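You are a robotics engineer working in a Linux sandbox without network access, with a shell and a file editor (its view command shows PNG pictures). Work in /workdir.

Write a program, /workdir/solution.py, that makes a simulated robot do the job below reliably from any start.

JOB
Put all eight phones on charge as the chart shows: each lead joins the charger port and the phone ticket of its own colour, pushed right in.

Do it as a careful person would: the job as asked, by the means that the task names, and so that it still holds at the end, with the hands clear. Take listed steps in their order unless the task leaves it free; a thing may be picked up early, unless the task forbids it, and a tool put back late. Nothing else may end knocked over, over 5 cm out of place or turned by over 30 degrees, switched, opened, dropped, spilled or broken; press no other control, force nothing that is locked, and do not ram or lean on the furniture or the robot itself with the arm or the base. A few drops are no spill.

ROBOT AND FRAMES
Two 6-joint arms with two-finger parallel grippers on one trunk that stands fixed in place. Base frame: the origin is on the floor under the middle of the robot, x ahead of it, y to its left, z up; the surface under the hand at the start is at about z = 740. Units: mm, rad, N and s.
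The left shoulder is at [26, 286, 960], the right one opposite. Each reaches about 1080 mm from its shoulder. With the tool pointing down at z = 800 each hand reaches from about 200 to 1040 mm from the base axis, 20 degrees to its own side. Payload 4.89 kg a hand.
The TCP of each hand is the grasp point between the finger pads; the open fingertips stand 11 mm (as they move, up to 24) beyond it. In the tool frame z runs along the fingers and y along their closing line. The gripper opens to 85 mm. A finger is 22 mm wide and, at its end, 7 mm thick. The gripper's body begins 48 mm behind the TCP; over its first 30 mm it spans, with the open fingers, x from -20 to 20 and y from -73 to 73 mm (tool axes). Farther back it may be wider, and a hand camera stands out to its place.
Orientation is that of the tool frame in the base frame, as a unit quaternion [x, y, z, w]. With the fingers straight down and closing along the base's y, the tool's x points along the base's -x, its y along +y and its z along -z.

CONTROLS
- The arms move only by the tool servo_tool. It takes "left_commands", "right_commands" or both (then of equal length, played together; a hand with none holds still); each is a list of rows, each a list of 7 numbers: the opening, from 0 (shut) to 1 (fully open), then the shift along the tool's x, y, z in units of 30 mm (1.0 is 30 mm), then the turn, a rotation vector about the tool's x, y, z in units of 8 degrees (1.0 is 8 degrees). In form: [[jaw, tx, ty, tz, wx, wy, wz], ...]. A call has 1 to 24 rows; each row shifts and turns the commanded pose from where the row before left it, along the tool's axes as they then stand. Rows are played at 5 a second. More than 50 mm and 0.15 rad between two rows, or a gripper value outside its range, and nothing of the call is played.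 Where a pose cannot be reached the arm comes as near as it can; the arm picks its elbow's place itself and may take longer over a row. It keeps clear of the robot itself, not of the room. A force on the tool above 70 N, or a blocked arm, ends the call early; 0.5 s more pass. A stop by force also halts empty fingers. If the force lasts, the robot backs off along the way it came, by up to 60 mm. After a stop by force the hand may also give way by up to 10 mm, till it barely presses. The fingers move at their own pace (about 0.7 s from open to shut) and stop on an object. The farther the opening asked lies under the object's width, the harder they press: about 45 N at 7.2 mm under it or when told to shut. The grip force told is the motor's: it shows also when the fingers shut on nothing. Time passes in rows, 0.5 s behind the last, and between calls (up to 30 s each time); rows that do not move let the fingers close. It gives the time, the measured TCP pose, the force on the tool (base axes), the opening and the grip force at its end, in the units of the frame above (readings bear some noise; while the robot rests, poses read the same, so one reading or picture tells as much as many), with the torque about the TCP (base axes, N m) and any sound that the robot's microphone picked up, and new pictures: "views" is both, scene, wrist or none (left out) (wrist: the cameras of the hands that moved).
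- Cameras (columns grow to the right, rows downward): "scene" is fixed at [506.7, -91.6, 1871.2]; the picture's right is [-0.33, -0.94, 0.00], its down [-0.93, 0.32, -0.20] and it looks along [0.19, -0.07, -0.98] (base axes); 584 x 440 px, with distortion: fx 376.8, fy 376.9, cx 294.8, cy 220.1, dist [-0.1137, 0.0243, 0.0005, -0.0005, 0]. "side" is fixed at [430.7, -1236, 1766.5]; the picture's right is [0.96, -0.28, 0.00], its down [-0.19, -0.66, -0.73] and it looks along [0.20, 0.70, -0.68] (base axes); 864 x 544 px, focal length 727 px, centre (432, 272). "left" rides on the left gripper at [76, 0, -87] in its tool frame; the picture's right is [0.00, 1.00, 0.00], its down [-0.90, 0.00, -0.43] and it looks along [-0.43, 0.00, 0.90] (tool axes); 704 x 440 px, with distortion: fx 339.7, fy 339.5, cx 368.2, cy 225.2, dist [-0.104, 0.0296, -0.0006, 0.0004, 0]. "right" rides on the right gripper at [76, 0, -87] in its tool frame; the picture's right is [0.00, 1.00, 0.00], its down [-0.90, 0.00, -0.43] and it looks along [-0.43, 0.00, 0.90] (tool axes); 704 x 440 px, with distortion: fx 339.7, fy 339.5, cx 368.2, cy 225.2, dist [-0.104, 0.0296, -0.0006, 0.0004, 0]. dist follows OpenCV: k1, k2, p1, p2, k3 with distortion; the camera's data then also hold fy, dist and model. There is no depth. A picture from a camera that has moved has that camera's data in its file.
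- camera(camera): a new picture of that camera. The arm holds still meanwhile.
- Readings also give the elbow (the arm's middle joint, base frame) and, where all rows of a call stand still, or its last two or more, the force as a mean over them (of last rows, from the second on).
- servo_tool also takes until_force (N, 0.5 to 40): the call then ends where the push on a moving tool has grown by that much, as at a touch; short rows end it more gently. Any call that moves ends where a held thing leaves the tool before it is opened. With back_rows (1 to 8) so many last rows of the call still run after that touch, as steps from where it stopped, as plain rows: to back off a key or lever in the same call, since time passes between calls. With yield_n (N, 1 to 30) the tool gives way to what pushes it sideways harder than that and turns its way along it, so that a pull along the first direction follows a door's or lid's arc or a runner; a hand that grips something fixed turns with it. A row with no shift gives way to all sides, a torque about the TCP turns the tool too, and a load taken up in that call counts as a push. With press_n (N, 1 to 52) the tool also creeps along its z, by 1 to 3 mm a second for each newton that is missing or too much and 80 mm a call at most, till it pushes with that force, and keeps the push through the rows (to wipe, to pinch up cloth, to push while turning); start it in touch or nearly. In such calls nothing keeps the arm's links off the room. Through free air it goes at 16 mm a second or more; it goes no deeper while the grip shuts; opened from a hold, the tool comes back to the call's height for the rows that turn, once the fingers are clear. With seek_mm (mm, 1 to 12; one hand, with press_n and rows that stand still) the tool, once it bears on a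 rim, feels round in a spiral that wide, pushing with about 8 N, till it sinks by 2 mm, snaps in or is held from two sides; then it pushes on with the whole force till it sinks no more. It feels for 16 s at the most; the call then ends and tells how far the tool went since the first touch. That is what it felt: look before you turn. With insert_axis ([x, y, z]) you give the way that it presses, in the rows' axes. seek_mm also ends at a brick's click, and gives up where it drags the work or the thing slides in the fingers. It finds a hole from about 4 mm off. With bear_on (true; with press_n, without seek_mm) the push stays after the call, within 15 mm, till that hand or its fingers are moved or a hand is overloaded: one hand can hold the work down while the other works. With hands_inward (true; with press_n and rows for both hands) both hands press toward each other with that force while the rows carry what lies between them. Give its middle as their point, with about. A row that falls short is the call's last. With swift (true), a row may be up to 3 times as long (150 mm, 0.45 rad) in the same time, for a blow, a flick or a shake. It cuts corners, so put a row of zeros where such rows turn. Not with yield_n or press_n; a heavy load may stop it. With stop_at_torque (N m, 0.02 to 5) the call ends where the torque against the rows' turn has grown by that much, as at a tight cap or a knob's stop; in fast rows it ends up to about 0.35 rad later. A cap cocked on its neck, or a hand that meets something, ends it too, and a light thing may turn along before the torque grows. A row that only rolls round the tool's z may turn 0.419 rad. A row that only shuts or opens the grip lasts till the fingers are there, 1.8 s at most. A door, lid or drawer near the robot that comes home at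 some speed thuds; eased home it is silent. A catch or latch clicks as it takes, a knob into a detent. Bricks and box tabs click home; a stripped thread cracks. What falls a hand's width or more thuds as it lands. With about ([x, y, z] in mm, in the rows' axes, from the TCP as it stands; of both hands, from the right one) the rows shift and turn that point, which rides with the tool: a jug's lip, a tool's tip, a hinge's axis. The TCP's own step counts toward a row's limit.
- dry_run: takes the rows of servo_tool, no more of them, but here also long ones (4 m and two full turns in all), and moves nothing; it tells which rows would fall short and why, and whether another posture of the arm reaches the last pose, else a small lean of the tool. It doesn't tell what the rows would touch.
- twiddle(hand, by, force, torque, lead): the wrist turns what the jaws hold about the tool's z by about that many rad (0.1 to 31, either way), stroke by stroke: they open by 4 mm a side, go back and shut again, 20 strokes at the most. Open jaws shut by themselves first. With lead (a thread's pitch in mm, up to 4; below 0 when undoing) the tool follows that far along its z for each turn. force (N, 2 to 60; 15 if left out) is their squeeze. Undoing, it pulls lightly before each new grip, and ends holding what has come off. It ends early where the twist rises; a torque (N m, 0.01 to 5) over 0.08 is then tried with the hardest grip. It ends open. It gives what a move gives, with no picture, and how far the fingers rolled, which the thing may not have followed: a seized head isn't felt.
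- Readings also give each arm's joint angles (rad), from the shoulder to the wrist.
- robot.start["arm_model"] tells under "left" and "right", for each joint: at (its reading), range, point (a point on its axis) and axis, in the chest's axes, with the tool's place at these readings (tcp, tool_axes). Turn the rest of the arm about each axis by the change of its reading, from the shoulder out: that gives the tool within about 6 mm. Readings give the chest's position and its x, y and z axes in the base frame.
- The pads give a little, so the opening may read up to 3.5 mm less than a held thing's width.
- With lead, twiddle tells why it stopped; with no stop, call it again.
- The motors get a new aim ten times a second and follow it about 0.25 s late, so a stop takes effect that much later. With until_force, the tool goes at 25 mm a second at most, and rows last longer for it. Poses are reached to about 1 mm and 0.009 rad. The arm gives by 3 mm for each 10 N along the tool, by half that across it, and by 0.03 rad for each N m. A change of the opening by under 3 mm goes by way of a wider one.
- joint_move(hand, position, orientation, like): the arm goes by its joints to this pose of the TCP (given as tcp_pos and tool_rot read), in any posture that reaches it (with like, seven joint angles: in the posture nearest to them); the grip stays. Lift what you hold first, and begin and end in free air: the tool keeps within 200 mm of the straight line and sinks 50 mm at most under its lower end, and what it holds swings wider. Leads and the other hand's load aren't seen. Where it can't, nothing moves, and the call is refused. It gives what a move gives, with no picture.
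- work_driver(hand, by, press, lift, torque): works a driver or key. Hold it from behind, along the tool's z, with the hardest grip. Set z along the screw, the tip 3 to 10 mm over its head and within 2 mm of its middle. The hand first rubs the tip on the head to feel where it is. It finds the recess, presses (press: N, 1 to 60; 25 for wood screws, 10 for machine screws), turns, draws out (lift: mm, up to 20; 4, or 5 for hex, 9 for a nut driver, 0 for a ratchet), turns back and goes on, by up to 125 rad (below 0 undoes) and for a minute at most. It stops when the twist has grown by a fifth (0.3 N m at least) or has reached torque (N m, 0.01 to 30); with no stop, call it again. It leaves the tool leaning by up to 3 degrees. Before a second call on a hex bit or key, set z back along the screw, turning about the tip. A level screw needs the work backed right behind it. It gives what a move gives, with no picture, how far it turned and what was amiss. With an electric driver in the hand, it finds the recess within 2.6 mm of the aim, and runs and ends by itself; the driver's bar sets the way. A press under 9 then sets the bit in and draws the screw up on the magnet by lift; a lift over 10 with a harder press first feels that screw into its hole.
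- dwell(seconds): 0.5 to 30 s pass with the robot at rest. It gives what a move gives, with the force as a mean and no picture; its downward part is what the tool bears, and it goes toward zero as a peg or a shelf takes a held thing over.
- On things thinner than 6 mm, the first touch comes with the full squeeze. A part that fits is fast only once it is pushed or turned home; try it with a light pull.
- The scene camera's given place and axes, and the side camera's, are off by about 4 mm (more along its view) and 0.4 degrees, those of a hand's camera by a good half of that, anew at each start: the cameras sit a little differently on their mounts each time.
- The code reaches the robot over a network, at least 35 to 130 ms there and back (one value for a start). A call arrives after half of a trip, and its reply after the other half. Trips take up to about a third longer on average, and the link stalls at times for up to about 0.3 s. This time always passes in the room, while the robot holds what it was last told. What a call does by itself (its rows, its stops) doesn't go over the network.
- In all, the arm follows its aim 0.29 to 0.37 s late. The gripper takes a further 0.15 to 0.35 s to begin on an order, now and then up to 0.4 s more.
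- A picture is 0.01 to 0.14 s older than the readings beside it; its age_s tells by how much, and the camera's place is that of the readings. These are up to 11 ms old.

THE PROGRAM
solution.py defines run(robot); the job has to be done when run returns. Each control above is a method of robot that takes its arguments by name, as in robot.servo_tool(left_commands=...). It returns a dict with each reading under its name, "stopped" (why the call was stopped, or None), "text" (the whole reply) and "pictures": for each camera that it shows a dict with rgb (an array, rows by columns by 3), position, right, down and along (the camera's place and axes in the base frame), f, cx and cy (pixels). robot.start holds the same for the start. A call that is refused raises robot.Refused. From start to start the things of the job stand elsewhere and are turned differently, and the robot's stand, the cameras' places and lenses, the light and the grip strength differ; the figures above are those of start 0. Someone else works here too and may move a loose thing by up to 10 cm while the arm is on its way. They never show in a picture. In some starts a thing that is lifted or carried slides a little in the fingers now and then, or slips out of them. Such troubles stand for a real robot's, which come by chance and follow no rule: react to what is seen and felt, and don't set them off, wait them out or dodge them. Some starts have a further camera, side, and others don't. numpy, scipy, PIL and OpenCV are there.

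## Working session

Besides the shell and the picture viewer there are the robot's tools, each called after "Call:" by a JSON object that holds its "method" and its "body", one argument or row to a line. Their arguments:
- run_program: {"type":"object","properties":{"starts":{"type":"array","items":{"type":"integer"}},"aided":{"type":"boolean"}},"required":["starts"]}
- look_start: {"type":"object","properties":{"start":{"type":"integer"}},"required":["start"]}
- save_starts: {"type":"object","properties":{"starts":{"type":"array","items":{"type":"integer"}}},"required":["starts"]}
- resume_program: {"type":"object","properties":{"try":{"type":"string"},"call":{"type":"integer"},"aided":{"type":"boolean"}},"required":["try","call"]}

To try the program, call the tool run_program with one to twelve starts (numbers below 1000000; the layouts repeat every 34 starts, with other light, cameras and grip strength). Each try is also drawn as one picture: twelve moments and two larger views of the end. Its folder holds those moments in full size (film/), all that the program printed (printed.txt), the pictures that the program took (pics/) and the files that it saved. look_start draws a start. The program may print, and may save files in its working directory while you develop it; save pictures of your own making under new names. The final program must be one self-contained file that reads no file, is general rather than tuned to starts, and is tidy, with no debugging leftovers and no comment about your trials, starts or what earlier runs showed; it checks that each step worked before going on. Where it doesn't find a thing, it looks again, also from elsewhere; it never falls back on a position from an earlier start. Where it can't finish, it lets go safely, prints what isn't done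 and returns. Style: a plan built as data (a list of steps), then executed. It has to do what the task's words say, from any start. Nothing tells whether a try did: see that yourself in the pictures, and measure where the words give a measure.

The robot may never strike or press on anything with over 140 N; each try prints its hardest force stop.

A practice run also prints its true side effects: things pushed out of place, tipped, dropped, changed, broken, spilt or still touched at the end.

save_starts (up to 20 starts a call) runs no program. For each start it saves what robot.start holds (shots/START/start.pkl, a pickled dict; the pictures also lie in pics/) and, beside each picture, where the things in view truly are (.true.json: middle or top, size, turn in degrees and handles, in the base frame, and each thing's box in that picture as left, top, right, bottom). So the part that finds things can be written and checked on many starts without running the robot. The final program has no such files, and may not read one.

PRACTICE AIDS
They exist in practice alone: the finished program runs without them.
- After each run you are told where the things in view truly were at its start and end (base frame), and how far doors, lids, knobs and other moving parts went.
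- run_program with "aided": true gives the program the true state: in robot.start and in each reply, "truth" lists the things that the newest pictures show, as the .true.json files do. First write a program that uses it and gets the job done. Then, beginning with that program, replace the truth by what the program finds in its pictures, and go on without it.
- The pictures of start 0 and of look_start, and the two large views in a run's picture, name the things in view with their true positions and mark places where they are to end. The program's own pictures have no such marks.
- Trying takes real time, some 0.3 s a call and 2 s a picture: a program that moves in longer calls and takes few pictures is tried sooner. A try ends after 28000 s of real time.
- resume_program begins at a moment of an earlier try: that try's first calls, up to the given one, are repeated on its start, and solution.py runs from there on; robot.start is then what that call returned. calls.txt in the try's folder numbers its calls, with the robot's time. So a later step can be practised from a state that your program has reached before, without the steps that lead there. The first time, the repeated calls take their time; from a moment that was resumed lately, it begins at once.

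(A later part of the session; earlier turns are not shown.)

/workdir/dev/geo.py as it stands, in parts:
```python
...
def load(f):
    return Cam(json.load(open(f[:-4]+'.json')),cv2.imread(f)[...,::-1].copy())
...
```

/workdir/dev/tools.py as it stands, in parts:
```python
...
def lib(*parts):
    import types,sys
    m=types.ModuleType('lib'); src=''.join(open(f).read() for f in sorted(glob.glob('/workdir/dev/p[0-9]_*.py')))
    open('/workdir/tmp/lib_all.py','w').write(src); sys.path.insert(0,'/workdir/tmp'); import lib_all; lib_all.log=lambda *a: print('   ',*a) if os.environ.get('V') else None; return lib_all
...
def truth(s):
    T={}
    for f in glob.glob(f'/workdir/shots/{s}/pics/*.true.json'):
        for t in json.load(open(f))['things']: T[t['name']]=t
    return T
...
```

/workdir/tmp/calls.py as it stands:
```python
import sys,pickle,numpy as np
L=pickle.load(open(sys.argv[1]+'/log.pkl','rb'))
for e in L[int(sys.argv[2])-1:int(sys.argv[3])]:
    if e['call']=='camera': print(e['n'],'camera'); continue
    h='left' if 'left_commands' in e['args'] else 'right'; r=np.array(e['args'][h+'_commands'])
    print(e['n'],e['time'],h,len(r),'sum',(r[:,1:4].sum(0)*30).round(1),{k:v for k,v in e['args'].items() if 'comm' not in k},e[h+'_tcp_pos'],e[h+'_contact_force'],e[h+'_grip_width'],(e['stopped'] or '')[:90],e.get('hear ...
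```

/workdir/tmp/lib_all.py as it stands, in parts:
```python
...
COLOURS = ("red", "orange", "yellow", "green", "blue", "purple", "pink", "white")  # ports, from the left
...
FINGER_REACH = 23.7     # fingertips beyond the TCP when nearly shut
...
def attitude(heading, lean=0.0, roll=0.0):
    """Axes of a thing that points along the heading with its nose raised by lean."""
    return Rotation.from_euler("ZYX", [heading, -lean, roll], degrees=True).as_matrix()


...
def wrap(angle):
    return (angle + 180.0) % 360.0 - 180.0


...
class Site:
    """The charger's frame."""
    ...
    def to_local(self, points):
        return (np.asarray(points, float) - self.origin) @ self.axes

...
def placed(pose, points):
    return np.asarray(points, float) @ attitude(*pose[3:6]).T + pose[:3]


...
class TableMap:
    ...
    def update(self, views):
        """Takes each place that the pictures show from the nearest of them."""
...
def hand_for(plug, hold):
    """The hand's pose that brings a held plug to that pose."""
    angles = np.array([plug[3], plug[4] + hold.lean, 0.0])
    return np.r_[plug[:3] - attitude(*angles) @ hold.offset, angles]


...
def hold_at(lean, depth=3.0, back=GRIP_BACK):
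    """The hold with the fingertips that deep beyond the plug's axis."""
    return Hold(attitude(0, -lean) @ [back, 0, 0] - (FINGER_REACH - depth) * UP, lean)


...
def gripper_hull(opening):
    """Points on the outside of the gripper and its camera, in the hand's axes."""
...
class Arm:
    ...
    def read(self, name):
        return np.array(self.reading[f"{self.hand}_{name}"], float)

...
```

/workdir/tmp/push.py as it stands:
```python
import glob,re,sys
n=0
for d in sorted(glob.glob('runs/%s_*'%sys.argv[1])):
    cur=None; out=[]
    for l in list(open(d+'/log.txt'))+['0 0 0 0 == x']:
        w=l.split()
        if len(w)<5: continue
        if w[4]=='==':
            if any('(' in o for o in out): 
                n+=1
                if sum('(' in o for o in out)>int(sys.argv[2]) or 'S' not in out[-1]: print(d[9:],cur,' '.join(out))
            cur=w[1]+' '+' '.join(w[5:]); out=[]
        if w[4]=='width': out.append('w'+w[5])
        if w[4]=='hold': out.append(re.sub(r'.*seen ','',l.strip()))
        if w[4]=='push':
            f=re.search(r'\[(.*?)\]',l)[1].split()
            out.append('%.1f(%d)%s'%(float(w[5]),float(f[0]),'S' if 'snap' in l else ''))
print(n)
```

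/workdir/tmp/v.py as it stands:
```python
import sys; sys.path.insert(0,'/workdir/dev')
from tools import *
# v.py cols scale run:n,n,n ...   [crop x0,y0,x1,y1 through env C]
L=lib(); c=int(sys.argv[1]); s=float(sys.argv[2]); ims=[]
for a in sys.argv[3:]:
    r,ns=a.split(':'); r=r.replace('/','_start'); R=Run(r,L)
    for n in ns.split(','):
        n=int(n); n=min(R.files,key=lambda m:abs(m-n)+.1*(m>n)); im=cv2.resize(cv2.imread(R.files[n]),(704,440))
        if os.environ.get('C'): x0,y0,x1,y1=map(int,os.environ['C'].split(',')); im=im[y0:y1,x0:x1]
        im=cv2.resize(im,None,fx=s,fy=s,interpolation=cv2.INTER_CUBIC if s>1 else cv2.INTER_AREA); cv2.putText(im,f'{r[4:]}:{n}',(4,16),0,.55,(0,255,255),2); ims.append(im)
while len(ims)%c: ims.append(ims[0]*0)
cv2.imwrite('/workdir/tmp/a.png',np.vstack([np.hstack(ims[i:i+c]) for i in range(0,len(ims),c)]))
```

View /workdir/tmp/a.png

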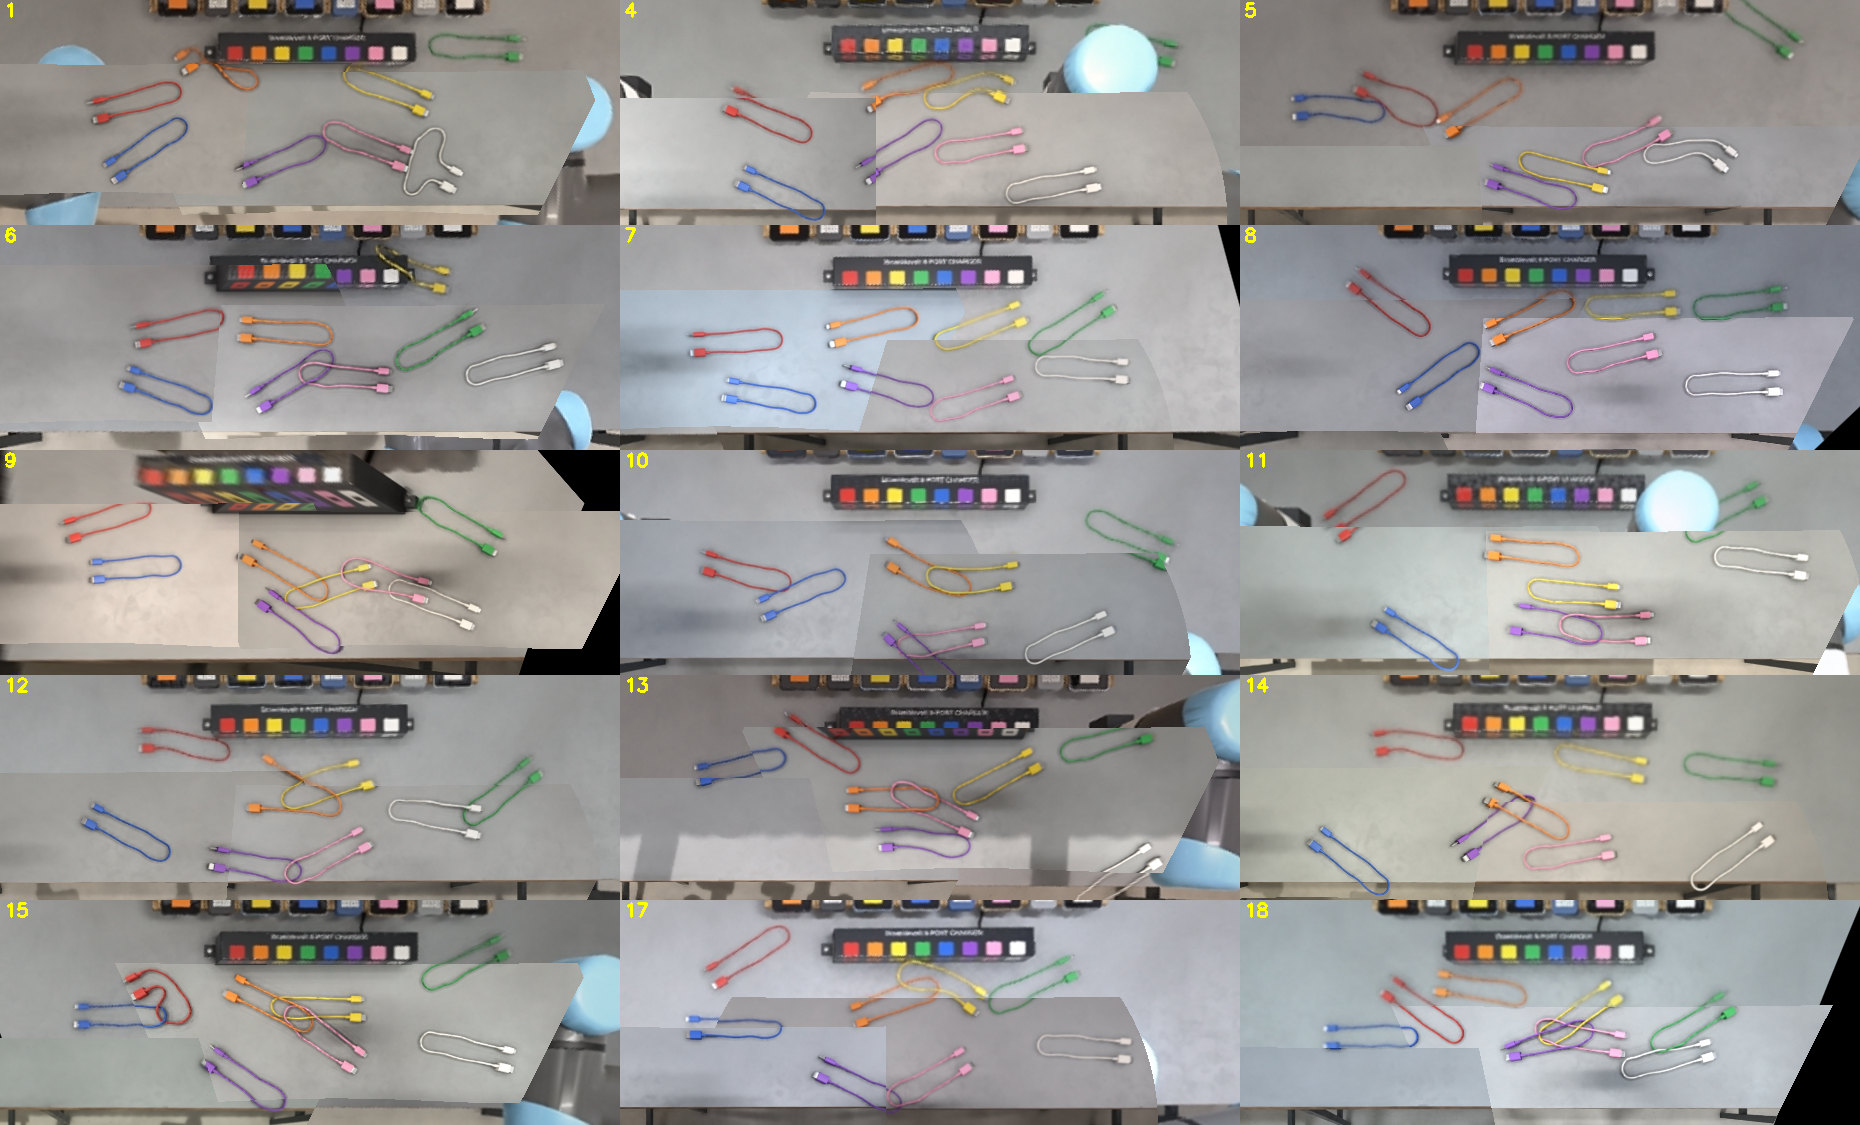

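View /workdir/tmp/b.png

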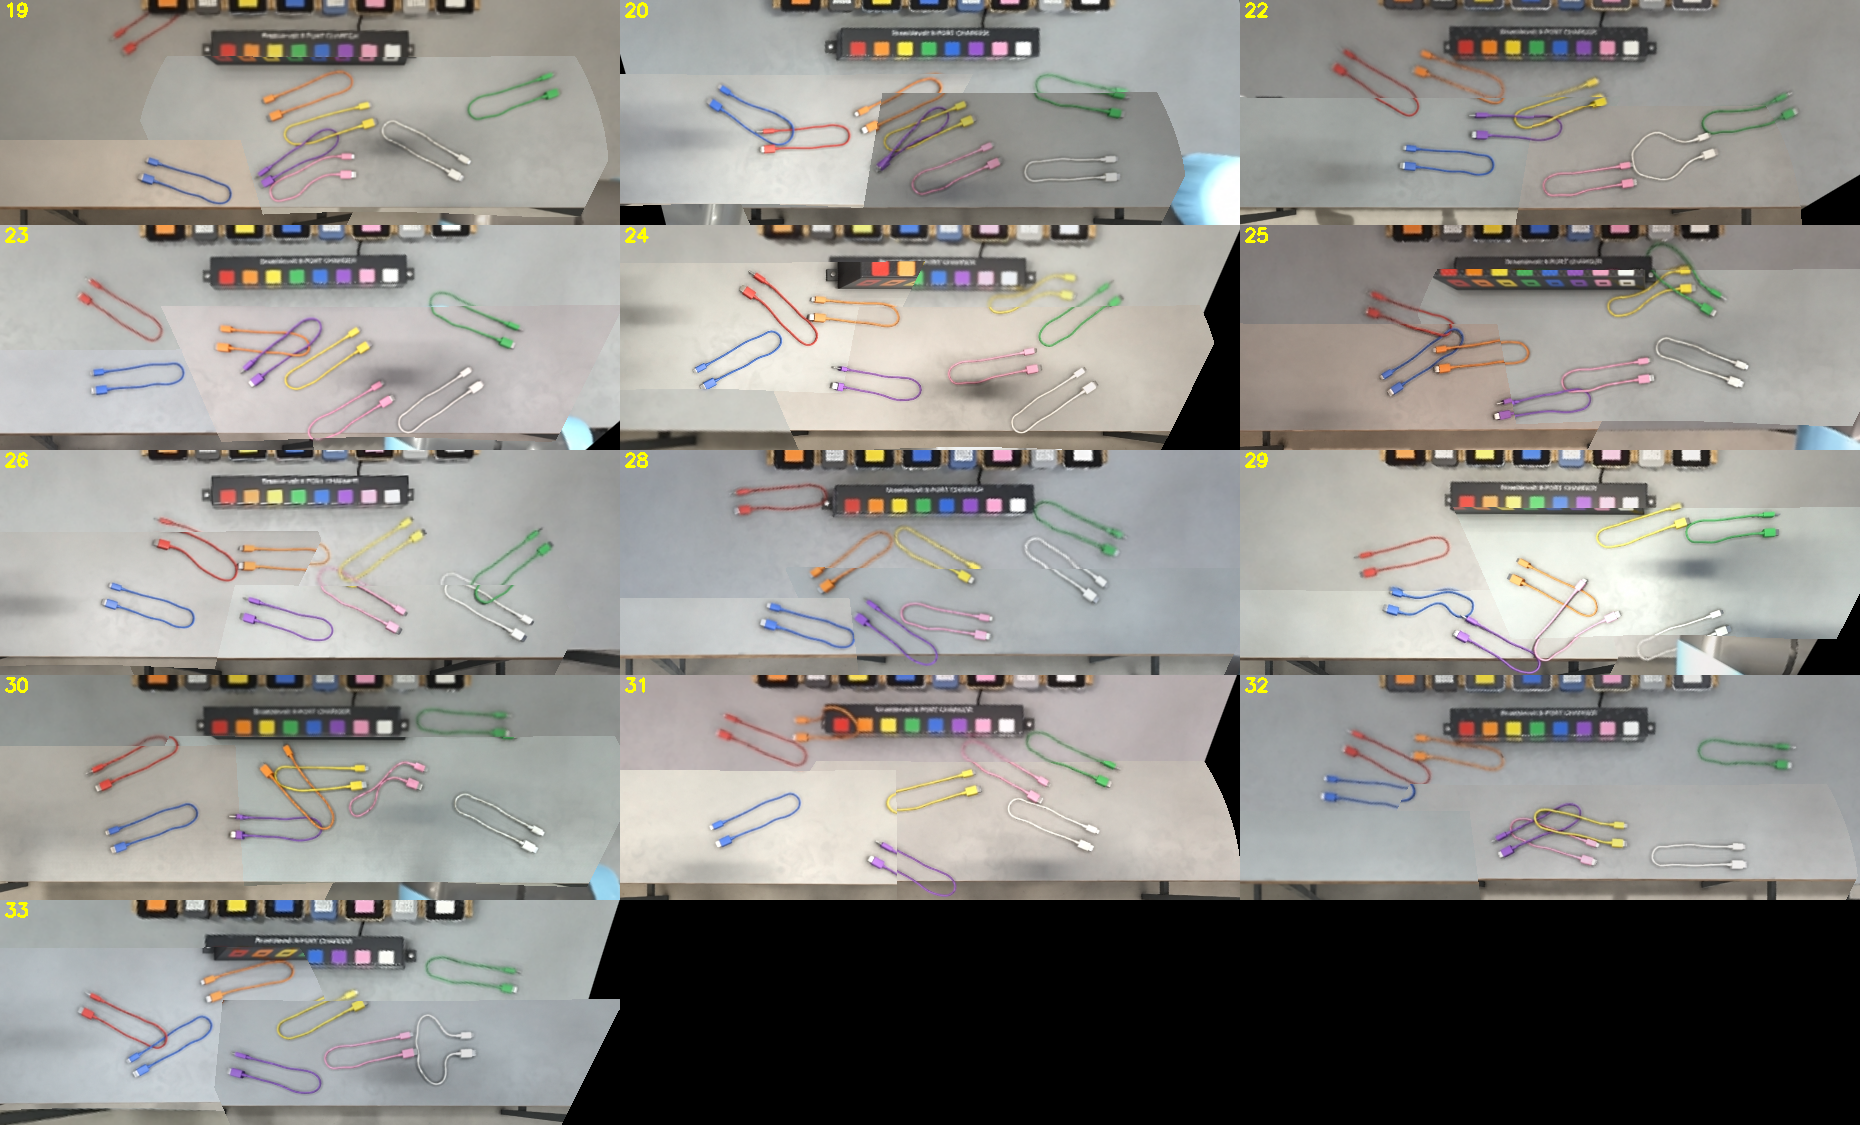

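```bash
cd /workdir; W=110 python tmp/tr.py 015/3 | head -64; python tmp/push.py 015 1 | tail -32 | cut -c1-200
```

```text
##### runs/015_start3
ok: p0:loca p0:meas p18:surv p31:pin-cha p48:pin-pho
p65 == plug_in orange charger
p72 sight right [-55 193 4 128 0 1] 0.96 -> [-56 192 4 129 0 0] 0.99
p72 grip [-45 179 24 129 0 0] 26.00 0.04
p72 width 16.00 
p78 landing [-199 -26] 4.15 side -1.00 aside 0.00
p81 hold [0 0 -1] [0 2 0] 0.75
      push 6.14 1.95 1.26 -0.19 -0.14 -2.24 -2.10 -2.48 -2.46 -2.54 -2.80 -3.18 -2.80 -2.92
p84 strip [-155 -213] [-155 30] 90
p84 TROUBLE the plug didn't go in
ok: p84:surv p131:red-cha p147:red-pho
p164 == plug_in orange charger
p171 sight left [-128 20 4 11 0 0] 0.94 -> [-126 19 4 3 0 0] 0.32
p179 sight left [-269 -4 4 -175 0 0] 0.69 -> [-270 -4 4 -178 0 0] 0.42
p193 sight left [161 310 4 -3 0 0] 0.56 -> [105 307 4 90 0 0] 0.23
p206 TROUBLE the plug wasn't found
ok: p206:surv p219:free-ora
p225 == plug_in orange charger
p243 sight right [-130 12 4 -119 0 0] 0.81 -> [-131 13 4 72 0 0] 0.30
p247 sight right [-197 -193 4 -44 0 1] 0.63 -> [-200 -202 4 -121 0 0] 0.31
p256 sight left [-171 -107 4 -181 0 3] 0.80 -> [-176 -106 4 173 0 0] 0.32
p265 sight right [205 -310 4 3 0 0] 0.60 -> [180 -317 54 -180 1 53] 0.26
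p278 sight left [160 313 4 0 0 1] 0.57 -> [106 309 4 91 0 0] 0.22
p282 sight left [191 311 4 -2 0 0] 0.55 -> [117 313 68 -179 1 52] 0.38
p286 TROUBLE the plug wasn't found
ok: p286:surv p300:gre-cha p317:gre-pho p334:blu-cha p353:blu-pho p370:whi-cha p389:whi-pho p406:pur-cha p425:pur-pho
p442 == plug_in orange charger
p450 sight left [-171 -107 4 -181 0 4] 0.84 -> [-176 -115 4 -169 0 0] 0.35
p457 sight right [-216 -205 4 -121 0 0] 0.57 -> [-221 -202 4 -128 0 0] 0.33
p471 sight right [187 -311 4 2 0 -2] 0.55 -> [228 -311 4 -2 0 0] 0.28
p482 TROUBLE the plug wasn't found
ok: p482:surv p496:free-ora
p503 == plug_in orange charger
p519 sight right [-250 -57 4 -110 0 0] 0.64 -> [-256 -56 4 -122 0 0] 0.48
p523 sight right [-135 -156 4 -21 0 0] 0.55 -> [-160 -153 4 -172 0 0] 0.28
p542 sight left [160 311 4 -2 0 -1] 0.58 -> [107 308 4 90 0 0] 0.24
p549 sight right [208 -311 4 0 0 0] 0.62 -> [160 -310 4 1 0 0] 0.23
p555 TROUBLE the plug wasn't found
ok: p555:surv p568:yel-cha p585:yel-pho
p602 == plug_in orange charger
p609 sight right [-161 -152 4 -173 0 -5] 0.81 -> [-168 -152 4 -172 0 0] 0.32
p615 sight right [-251 -56 4 -115 0 0] 0.57 -> [-256 -56 4 -122 0 0] 0.43
p627 sight right [161 -311 4 2 0 0] 0.63 -> [92 -312 61 -180 -3 6] 0.36
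p640 TROUBLE the plug wasn't found
ok: p640:surv
p654 == free_lead orange
p661 TROUBLE the cable can't be pinched
ok: p661:surv
p674 == plug_in orange charger
p679 sight right [-161 -153 4 -173 0 -5] 0.84 -> [-168 -151 4 -174 0 0] 0.32
p685 sight right [-251 -56 4 -114 0 0] 0.57 -> [-252 -58 4 -112 0 0] 0.43
p697 sight right [160 -311 4 1 0 -3] 0.66 -> [90 -314 71 -179 -4 -1] 0.34
p710 sight left [160 311 4 -2 0 -1] 0.56 -> [201 311 4 0 0 0] 0.25
p714 TROUBLE the plug wasn't found
ok: p714:surv p731:park
start0 p150 plug_in purple phone w9.50 [0.9 0.2 -0.8] [0.0 1.4 -0.0] 0.68 2.6(0) -0.3(-14)S
start0 p409 press_home red phone w9.30 -3.5(-1)
start0 p409 land_again orange w15.80 [0.6 -0.0 -0.8] [0.2 -1.9 -0.1] 0.82 0.3(-1) -0.1(-15)S
start0 p508 plug_in yellow charger w15.60 [-0.2 0.3 -0.3] [-0.0 -1.1 0.0] 0.70 2.0(1) 0.1(-13)S
start0 p622 plug_in purple phone w8.50 [1.2 0.1 0.7] [0.2 1.8 -0.1] 0.54 -1.2(-13) -1.2(-25)
start0 p639 press_home purple phone w9.20 -4.6(-23)
start0 p696 press_home green phone w9.00 -4.1(-20)
start0 p696 plug_in purple phone w9.10 [1.1 -0.1 -0.0] [-0.2 -1.2 -0.1] 0.69 -0.3(-13) -0.5(-27)
start0 p751 press_home purple phone w9.20 -2.2(-3)
start16 p371 plug_in red charger w16.00 [1.2 -0.1 -0.8] [0.1 1.9 0.1] 0.81 9.0(-3) 0.0(-13)S
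start16 p387 plug_in red phone w8.80 [0.7 -0.2 1.7] [-0.1 1.4 0.0] 0.57 14.0(-2) 14.2(-1) 13.7(-1) 13.9(-2) 14.1(-2) 1.0(0) 0.8(-19)
start21 p31 plug_in white charger w15.90 [1.0 -0.3 0.2] [-0.3 2.0 0.0] 0.54 8.8(-2) -0.1(-2)S
start21 p48 plug_in white phone w11.90 [0.4 -0.1 0.2] [-0.3 -1.2 -0.1] 0.48 5.9(-2) -0.4(-11)S
start21 p290 plug_in blue phone w11.90 [0.4 -0.6 -0.4] [-0.3 -2.1 -0.0] 0.74 5.2(-2) -1.2(-14)S
start21 p329 plug_in green phone w9.30 [0.4 -0.2 -0.3] [0.4 -0.7 -0.1] 0.57 2.9(0) -0.6(-17)S
start21 p346 plug_in purple charger w15.80 [1.5 -0.1 -1.7] [0.4 1.2 -0.0] 0.91 10.3(-3) 9.6(-1) -0.6(0)S
start21 p389 plug_in orange charger w16.10 [0.8 -0.4 -0.6] [0.1 5.8 -0.1] 0.80 3.0(1) 0.4(-10)S
start21 p408 plug_in orange phone w12.00 [1.0 -0.3 -0.5] [0.1 1.0 -0.0] 0.90 5.9(-2) 5.9(-2) -0.5(-8)S
start21 p496 plug_in white charger w16.00 [-0.3 -0.7 -0.0] [-0.2 3.2 0.0] 0.50 0.5(5) 0.2(-9)S
start21 p585 land_again white w16.20 [1.0 -0.1 0.2] [-0.2 0.1 -0.0] 0.35 5.9(-2) 2.9(-27) -0.6(-9) -5.5(-12)S
start21 p600 plug_in white phone w12.60 [-0.1 -0.2 -0.1] [-0.6 0.4 0.1] 0.54 -5.3(0) -4.2(0)
start21 p727 land_again yellow w16.00 [0.7 -0.4 -0.1] [0.2 -2.7 -0.0] 0.72 9.1(-2) 0.3(-1)S
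start21 p832 plug_in white phone w12.40 [1.0 -0.3 -0.6] [-0.1 0.7 0.1] 0.57 -5.2(0) -4.2(0)
start27 p31 plug_in red charger w16.10 [0.6 -0.3 -0.6] [0.0 -0.8 -0.1] 0.84 8.5(-1) -0.4(-13)S
start3 p65 plug_in orange charger w16.00 [-0.0 -0.1 -1.8] [-0.1 2.4 -0.1] 0.75 6.1(0) 1.9(-20) 1.3(0) -0.2(-17) -0.1(-13) -2.2(-19) -2.1(-7) -2.5(-14) -2.5(-6) -2.5(-15) -2.8(-7) -3.2(-14) -2.8(-4) -2
153
```

```bash
cd /workdir; python tmp/v.py 3 0.8 015/3:72,81,84,125,171,179; python tmp/calls.py runs/015_start3 82 92 | cut -c1-170; grep -n "ready" runs/015_start3/log.txt | head -6 | cut -c1-100
```

```text
82 175.8 right 6 sum [-37.7  37.6 176.4] {} [740.6, -69.1, 790.4] [-0.2, 0.6, -0.3] 16.0   []
83 177.0 right 2 sum [-3.7  1.2 -0.8] {} [745.1, -67.4, 791.5] [-0.2, 0.7, -0.3] 16.0   []
84 camera
85 179.8 right 13 sum [-17.2  -0.    0.1] {'until_force': 16} [751.4, -66.6, 790.5] [-0.7, 0.4, -0.8] 16.0 stopped in row 10 (right hand): the force on the tool changed b
86 182.3 right 9 sum [-11.1  -0.   -0.1] {'until_force': 26} [755.8, -65.9, 788.4] [-20.3, -1.5, -3.0] 16.0   []
87 183.9 right 4 sum [11.1  0.   0.2] {} [752.9, -66.5, 792.1] [0.3, -0.3, 0.1] 16.0   []
88 185.1 right 2 sum [ 8.6 -1.4 -0.9] {} [743.9, -68.4, 792.5] [-0.1, 0.0, -0.1] 16.0   []
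89 188.8 right 14 sum [-18.5  -0.   -0. ] {'until_force': 16} [756.4, -67.7, 791.3] [-0.9, -0.5, 1.0] 16.0 stopped in row 14 (right hand): the force on the tool changed b
90 190.8 right 6 sum [-6.3 -0.  -0.1] {'until_force': 26} [758.1, -68.1, 790.0] [-17.5, -0.1, 1.6] 16.0   []
91 192.6 right 5 sum [13.2  0.   0.4] {} [750.0, -68.6, 790.7] [0.5, 0.3, 1.1] 16.0   []
92 193.7 right 2 sum [5.7 0.7 1.4] {} [744.8, -68.6, 790.1] [0.2, 0.0, 0.7] 16.0   []
22:  47 p45    112s  410r ready (0, 0) [-1.0 -0.1 0.1 0.0]
30:  64 p62    142s  449r ready (0, 0) [-0.5 -0.4 -1.6 0.3]
39:  83 p81    177s  518r ready (0, 0) [0.8 0.4 0.3 0.0]
42:  88 p84    185s  535r ready (0, 1.8) [-0.5 -0.6 -0.6 0.0]
45:  92 p84    194s  548r ready (0, -1.8) [0.4 -0.8 0.6 0.0]
48:  96 p84    202s  564r ready (1.8, 0) [-0.4 -0.2 -0.2 0.0]
```

View /workdir/tmp/a.png

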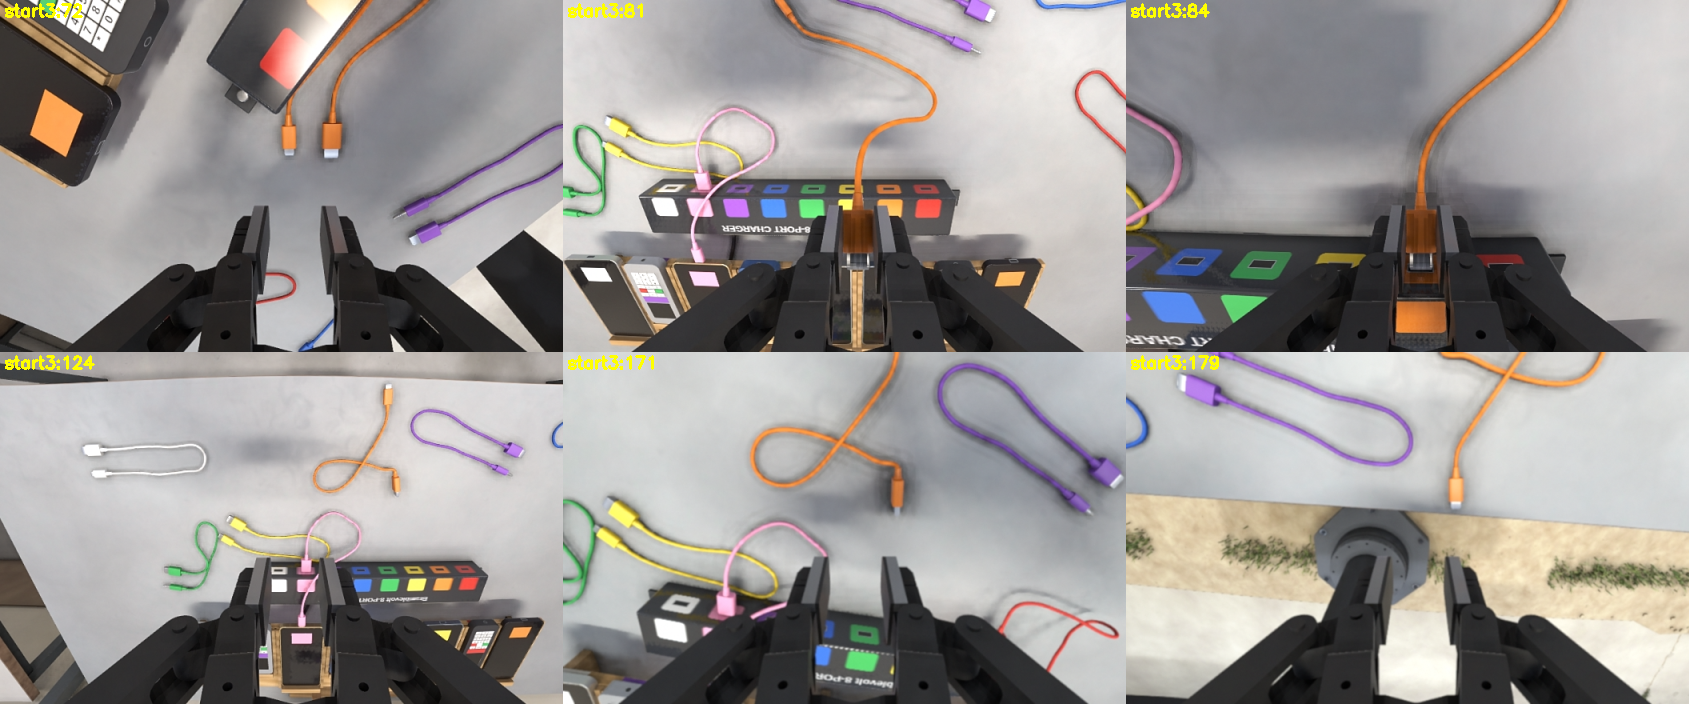

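```bash
cd /workdir; cat > tmp/e13.py <<'E'
import glob,re,pickle,numpy as np
np.set_printoptions(precision=1,suppress=True,linewidth=200)
rows=[]
for d in sorted(glob.glob('runs/015_*')+glob.glob('runs/014_*')+glob.glob('runs/016_*')):
    L=open(d+'/log.txt').read().split('\n'); step=None; hold=None; sight=None
    log=pickle.load(open(d+'/log.pkl','rb'))
    for i,l in enumerate(L):
        if ' == ' in l: step=l.split('== ')[1].split(); sight=None
        if ' sight ' in l and '->' in l and 'None' not in l: sight=np.array(re.findall(r'\[(.*?)\]',l)[1].split(),float)
        if ' hold ' in l: hold=np.array(re.findall(r'\[(.*?)\]',l)[1].split(),float); ag=float(l.split()[-1]); hl=float(l.split('] ')[1].split()[0])
        if 'ready (0, 0)' in l and step[0]=='plug_in':
            e=np.array(re.findall(r'\[(.*?)\]',l)[0].split(),float); p=L[i+1]; gap=float(p.split()[5]); ok='snap' in p
            n=int(p.split()[0]); a,b=log[n-3],log[n-1]
            h='left' if 'left_commands' in b['args'] else 'right'
            dd=np.subtract(b[h+'_tcp_pos'],a[h+'_tcp_pos'])
            rows.append((d[5:],step[1],step[2],ok,gap,e,hold,dd,sight,h,hl))
E=np.array([r[5][:3] for r in rows]); print(len(rows),'ready mean',E.mean(0),'sd',E.std(0))
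ok=np.array([r[3] for r in rows]); D=np.array([r[7] for r in rows]); print('drift in push',D[ok].mean(0),D[ok].std(0))
for end in('charger','phone'):
    H=np.array([r[6] for r in rows if r[2]==end and r[3]]); print(end,len(H),H.mean(0),H.std(0))
    F=np.array([(r[5][:3]+r[7]) for r in rows if r[2]==end and r[3]]); print('  final',F.mean(0),F.std(0))
for r in rows:
    if not r[3]: print(r[0],r[1],r[2],r[9],'gap',r[4],'ready',r[5],'seen',r[6],'drift',r[7],'lie',r[8][[2,4,5]],r[10])
E
python tmp/e13.py
```

```text
Traceback (most recent call last):
  File "/workdir/tmp/e13.py", line 10, in <module>
    if ' hold ' in l: hold=np.array(re.findall(r'\[(.*?)\]',l)[1].split(),float); ag=float(l.split()[-1]); hl=float(l.split('] ')[1].split()[0])
                                    ~~~~~~~~~~~~~~~~~~~~~~~~~~^^^
IndexError: list index out of range
```

```bash
cd /workdir; sed -i "s/if ' hold ' in l:/if ' hold [' in l:/" tmp/e13.py; python tmp/e13.py
```

```text
132 ready mean [ 0.  -0.1 -0.2] sd [0.6 0.6 0.7]
drift in push [14.2  0.2  0.2] [2.3 0.5 0.6]
charger 58 [ 0.9 -0.  -1.1] [1.  0.4 0.8]
  final [13.7  0.2 -0.1] [0.5 0.3 0.3]
phone 55 [ 0.5  0.  -0.5] [0.6 0.3 0.7]
  final [14.6  0.1  0. ] [3.3 0.4 0.3]
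015_start0 purple phone right gap 2.64 ready [ 0.2 -0.3 -1.5  0.2] seen [ 0.9  0.2 -0.8] drift [15.2  0.   2. ] lie [ 4.5 -0.  -0. ] 0.16
015_start0 yellow charger right gap 2.01 ready [ 0.2 -0.1 -0.5 -0. ] seen [-0.2  0.3 -0.3] drift [10.8 -0.5  1.4] lie [ 4.  0. -0.] 0.25
015_start0 purple phone right gap -1.18 ready [0.4 0.  0.1 0.2] seen [1.2 0.1 0.7] drift [19.  -0.2 -0.7] lie [  5.   -7.9 -18.8] 7.96
015_start0 purple phone right gap -0.33 ready [ 0.3 -0.1  0.4 -0.4] seen [ 1.1 -0.1 -0. ] drift [18.2 -0.4 -0.5] lie [74.  -0.5 -2.7] 0.4
015_start16 red charger left gap 8.96 ready [-0.1 -0.9 -0.4 -0.1] seen [ 1.2 -0.1 -0.8] drift [ 4.3 -0.9 -0.8] lie [ 4. -0.  0.] -0.18
015_start16 red phone left gap 14.03 ready [-0.   0.1 -1.  -0.1] seen [ 0.7 -0.2  1.7] drift [ 4.1 -0.3  0.2] lie [  4.6 -12.5   4.7] 12.01
015_start21 white charger right gap 8.76 ready [ 0.5  0.4 -0.8  0.1] seen [ 1.  -0.3  0.2] drift [ 4.  -1.6 -0.4] lie [ 4. -0.  0.] 0.03
015_start21 white phone right gap 5.92 ready [ 0.7 -0.1  2.2 -0. ] seen [ 0.4 -0.1  0.2] drift [4.6 0.  1.2] lie [ 3.3 -0.  -0. ] 0.1
015_start21 blue phone right gap 5.18 ready [ 1.3 -1.  -0.4  0.3] seen [ 0.4 -0.6 -0.4] drift [ 4.7 -1.3  1.5] lie [ 3.3 -0.  -0. ] -0.09
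015_start21 green phone right gap 2.85 ready [ 0.1  0.9 -0.3  0.3] seen [ 0.4 -0.2 -0.3] drift [15.1 -0.4  1.5] lie [ 4.5 -0.   0. ] 0.43
015_start21 purple charger right gap 10.29 ready [ 0.1 -0.3 -0.1 -0.4] seen [ 1.5 -0.1 -1.7] drift [ 2.9 -2.6  0.5] lie [4. 0. 0.] -0.07
015_start21 orange charger right gap 2.96 ready [-0.8  0.2 -0.4  0.3] seen [ 0.8 -0.4 -0.6] drift [10.9  1.4  0.8] lie [ 4.7 -8.9 -5.9] 9.12
015_start21 orange phone left gap 5.86 ready [ 0.9  0.6 -2.7 -0.1] seen [ 1.  -0.3 -0.5] drift [ 4.4  0.2 -1.5] lie [ 3.3 -0.  -0. ] 0.1
015_start21 white charger right gap 0.47 ready [-0.6  1.2 -0.8 -0. ] seen [-0.3 -0.7 -0. ] drift [13.2  0.   0.1] lie [ 4. -0.  0.] -0.16
015_start21 white phone right gap -5.34 ready [0.2 0.3 0.4 0. ] seen [-0.1 -0.2 -0.1] drift [16.1 -0.3 -0.4] lie [ 4.  -5.9 12.9] 5.81
015_start21 white phone right gap -5.22 ready [-0.5  0.2  0.4 -0.2] seen [ 1.  -0.3 -0.6] drift [16.7 -0.8  1.3] lie [ 3.3 -0.   0. ] 0.3
015_start27 red charger left gap 8.5 ready [-0.1 -0.9  0.6 -0.1] seen [ 0.6 -0.3 -0.6] drift [ 4.8 -0.7 -1.1] lie [4. 0. 0.] -0.23
015_start3 orange charger right gap 6.14 ready [0.8 0.4 0.3 0. ] seen [-0.  -0.1 -1.8] drift [ 6.3  0.8 -1. ] lie [ 4. -0.  0.] 0.16
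016_start50 white charger right gap 8.37 ready [ 0.3 -1.4  0.3 -0.3] seen [ 0.5  0.2 -0. ] drift [ 4.5 -0.9  0. ] lie [ 4. -0. -0.] 0.0
```

```bash
cd /workdir; cat > tmp/e14.py <<'E'
import glob,re,pickle,numpy as np
from scipy.spatial.transform import Rotation as Ro
np.set_printoptions(precision=2,suppress=True,linewidth=200)
recs=[]
for d in sorted(glob.glob('runs/015_*')):
    log=pickle.load(open(d+'/log.pkl','rb')); last={}; prev={}
    for e in log:
        if e['call']!='servo_tool': continue
        h='left' if 'left_commands' in e['args'] else 'right'
        p,R=np.array(e[h+'_tcp_pos']),Ro.from_quat(e[h+'_tool_rot'])
        if h in last:
            q,Q=last[h]; q=q.copy(); rows=np.array(e['args'][h+'_commands'])
            for r in rows: q+=Q.apply(r[1:4]*30); Q=Q*Ro.from_rotvec(r[4:]*8,degrees=True)
            err=p-q; free=not e['stopped'] and np.linalg.norm(e[h+'_contact_force'])<3
            rest=int((np.abs(rows[-1,1:]).sum()==0)); ln=np.linalg.norm(rows[:,1:4],axis=1)*30
            lastv=ln[ln>0][-1] if (ln>0).any() else 0
            recs.append((free,err,prev.get(h),rest,ln.sum(),lastv,len(rows),'until_force' in e['args'],np.degrees((Q.inv()*R).magnitude()),e['time']))
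            prev[h]=(free,err,rest,lastv,ln.sum())
        last[h]=(p,R)
def show(name,sel):
    S=[r for r in recs if r[0] and r[2] and r[2][0] and sel(r) and np.abs(r[1]).max()<8 and np.abs(r[2][1]).max()<8]
    A=np.array([r[1] for r in S]); B=np.array([r[2][1] for r in S])
    print(name,len(S),'mean',A.mean(0),'sd',A.std(0),'corr prev',np.array([np.corrcoef(A[:,i],B[:,i])[0,1] for i in range(3)]),'slope',np.array([np.polyfit(B[:,i],A[:,i],1)[0] for i in range(3)]),'rot',np.mean([r[8] for r in S]).round(2))
show('zero',lambda r:r[4]==0)
show('short rest',lambda r:0<r[4]<25 and r[3] and not r[7])
show('short guarded',lambda r:0<r[4]<25 and r[3] and r[7])
show('short after no-rest',lambda r:0<r[4]<25 and r[3] and not r[2][2])
show('short after rest',lambda r:0<r[4]<25 and r[3] and r[2][2])
show('long rest',lambda r:r[4]>100 and r[3])
show('long norest',lambda r:r[4]>100 and not r[3])
show('mid rest',lambda r:25<r[4]<100 and r[3])
E
python tmp/e14.py
```

```text
zero 185 mean [-0.    0.03  0.05] sd [0.18 0.23 0.2 ] corr prev [-0.05 -0.15 -0.29] slope [-0.01 -0.04 -0.07] rot 0.18
short rest 181 mean [-0.   -0.03 -0.15] sd [0.54 0.56 0.69] corr prev [-0.09 -0.24 -0.39] slope [-0.03 -0.12 -0.24] rot 0.31
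short guarded 191 mean [ 0.18 -0.12  0.17] sd [0.85 0.86 0.79] corr prev [-0.5  -0.44 -0.45] slope [-0.38 -0.3  -0.27] rot 0.26
short after no-rest 152 mean [-0.01 -0.06 -0.18] sd [0.55 0.56 0.71] corr prev [-0.23 -0.17 -0.47] slope [-0.11 -0.09 -0.3 ] rot 0.31
short after rest 220 mean [ 0.16 -0.09  0.14] sd [0.82 0.82 0.77] corr prev [-0.35 -0.44 -0.4 ] slope [-0.21 -0.28 -0.24] rot 0.26
long rest 1676 mean [-0.01 -0.01 -0.11] sd [1.62 1.48 1.69] corr prev [-0.32 -0.39 -0.39] slope [-0.31 -0.42 -0.43] rot 0.31
long norest 203 mean [-0.27 -0.07 -0.13] sd [1.29 1.37 1.16] corr prev [-0.31 -0.29 -0.38] slope [-0.36 -0.39 -0.42] rot 0.26
mid rest 618 mean [ 0.58 -0.03 -0.02] sd [1.61 0.99 1.06] corr prev [-0.17 -0.2  -0.21] slope [-0.23 -0.19 -0.18] rot 0.34
```

```bash
cd /workdir; cat > tmp/e15.py <<'E'
import sys; sys.path.insert(0,'/workdir/dev')
from tools import *
L=lib(); globals().update(vars(L))
ch=pickle.load(open('tmp/chargers.pkl','rb'))
np.set_printoptions(precision=0,suppress=True)
for s in range(34):
    T=truth(s); site=Site(ch[s][0],ch[s][1],770,0)
    for c in COLOURS:
        t=T.get(f'{c} usb plug')
        if not t: print(s,c,'missing'); continue
        h=t['yaw']+90; mid=np.array(t['centre'],float); plug=np.r_[mid+attitude(h)[:,0]*6.5,h,0,0]
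        def room(lean=0,roll=0,back=17.5,op=21,turn=0):
            p=hand_for(plug,hold_at(lean,3.2,back)); tip=placed(p,[0,0,-FINGER_REACH]); a=np.array([h+turn,lean,roll])
            p=np.r_[tip+attitude(*a)[:,2]*FINGER_REACH,a]; G=placed(p,gripper_hull(op)); loc=site.to_local(G)
            return [np.linalg.norm(np.maximum(np.maximum(lo-loc,loc-hi),0),axis=-1).min() for lo,hi in site.boxes.values()]
        r=room()
        if min(r)<5 or mid[2]>746:
            print(s,c,site.to_local(plug[:3])+[0,0,30],round(wrap(h)),'tilt',t.get('tilt'),np.round(r),'| roll',[(k,round(min(room(roll=k)))) for k in(-20,-10,10,20)],'lean',[(k,round(min(room(lean=k)))) for k in(-20,20)],'rev',round(min(room(turn=180))))
E
python tmp/e15.py
```

```text
0 orange [ 27. 267.   4.] 67 tilt 90 [29.  0.] | roll [(-20, 28), (-10, 13), (10, 0), (20, 0)] lean [(-20, 0), (20, 8)] rev 0
0 purple missing
0 pink missing
0 white missing
1 purple missing
1 pink missing
1 white missing
2 purple missing
2 pink missing
2 white missing
3 purple missing
3 pink missing
3 white missing
4 purple missing
4 pink missing
4 white missing
5 purple missing
5 pink missing
5 white missing
6 purple missing
6 pink missing
6 white missing
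7 purple missing
7 pink missing
7 white missing
8 purple missing
8 pink missing
8 white missing
9 purple missing
9 pink missing
9 white missing
10 purple missing
10 pink missing
10 white missing
11 purple missing
11 pink missing
11 white missing
12 purple missing
12 pink missing
12 white missing
13 purple missing
13 pink missing
13 white missing
14 purple missing
14 pink missing
14 white missing
15 purple missing
15 pink missing
15 white missing
16 purple missing
16 pink missing
16 white missing
17 purple missing
17 pink missing
17 white missing
18 purple missing
18 pink missing
18 white missing
19 purple missing
19 pink missing
19 white missing
20 purple missing
20 pink missing
20 white missing
21 purple missing
21 pink missing
21 white missing
22 purple missing
22 pink missing
22 white missing
23 purple missing
23 pink missing
23 white missing
24 purple missing
24 pink missing
24 white missing
25 purple missing
25 pink missing
25 white missing
26 purple missing
26 pink missing
26 white missing
27 green [  23. -288.    4.] -79 tilt 90 [44.  0.] | roll [(-20, 0), (-10, 0), (10, 14), (20, 30)] lean [(-20, 0), (20, 3)] rev 0
27 purple missing
27 pink missing
27 white missing
28 purple missing
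28 pink missing
28 white missing
29 purple missing
29 pink missing
29 white missing
30 purple missing
30 pink missing
30 white missing
31 purple missing
31 pink missing
31 white missing
32 purple missing
32 pink missing
32 white missing
33 purple missing
33 pink missing
33 white missing
```

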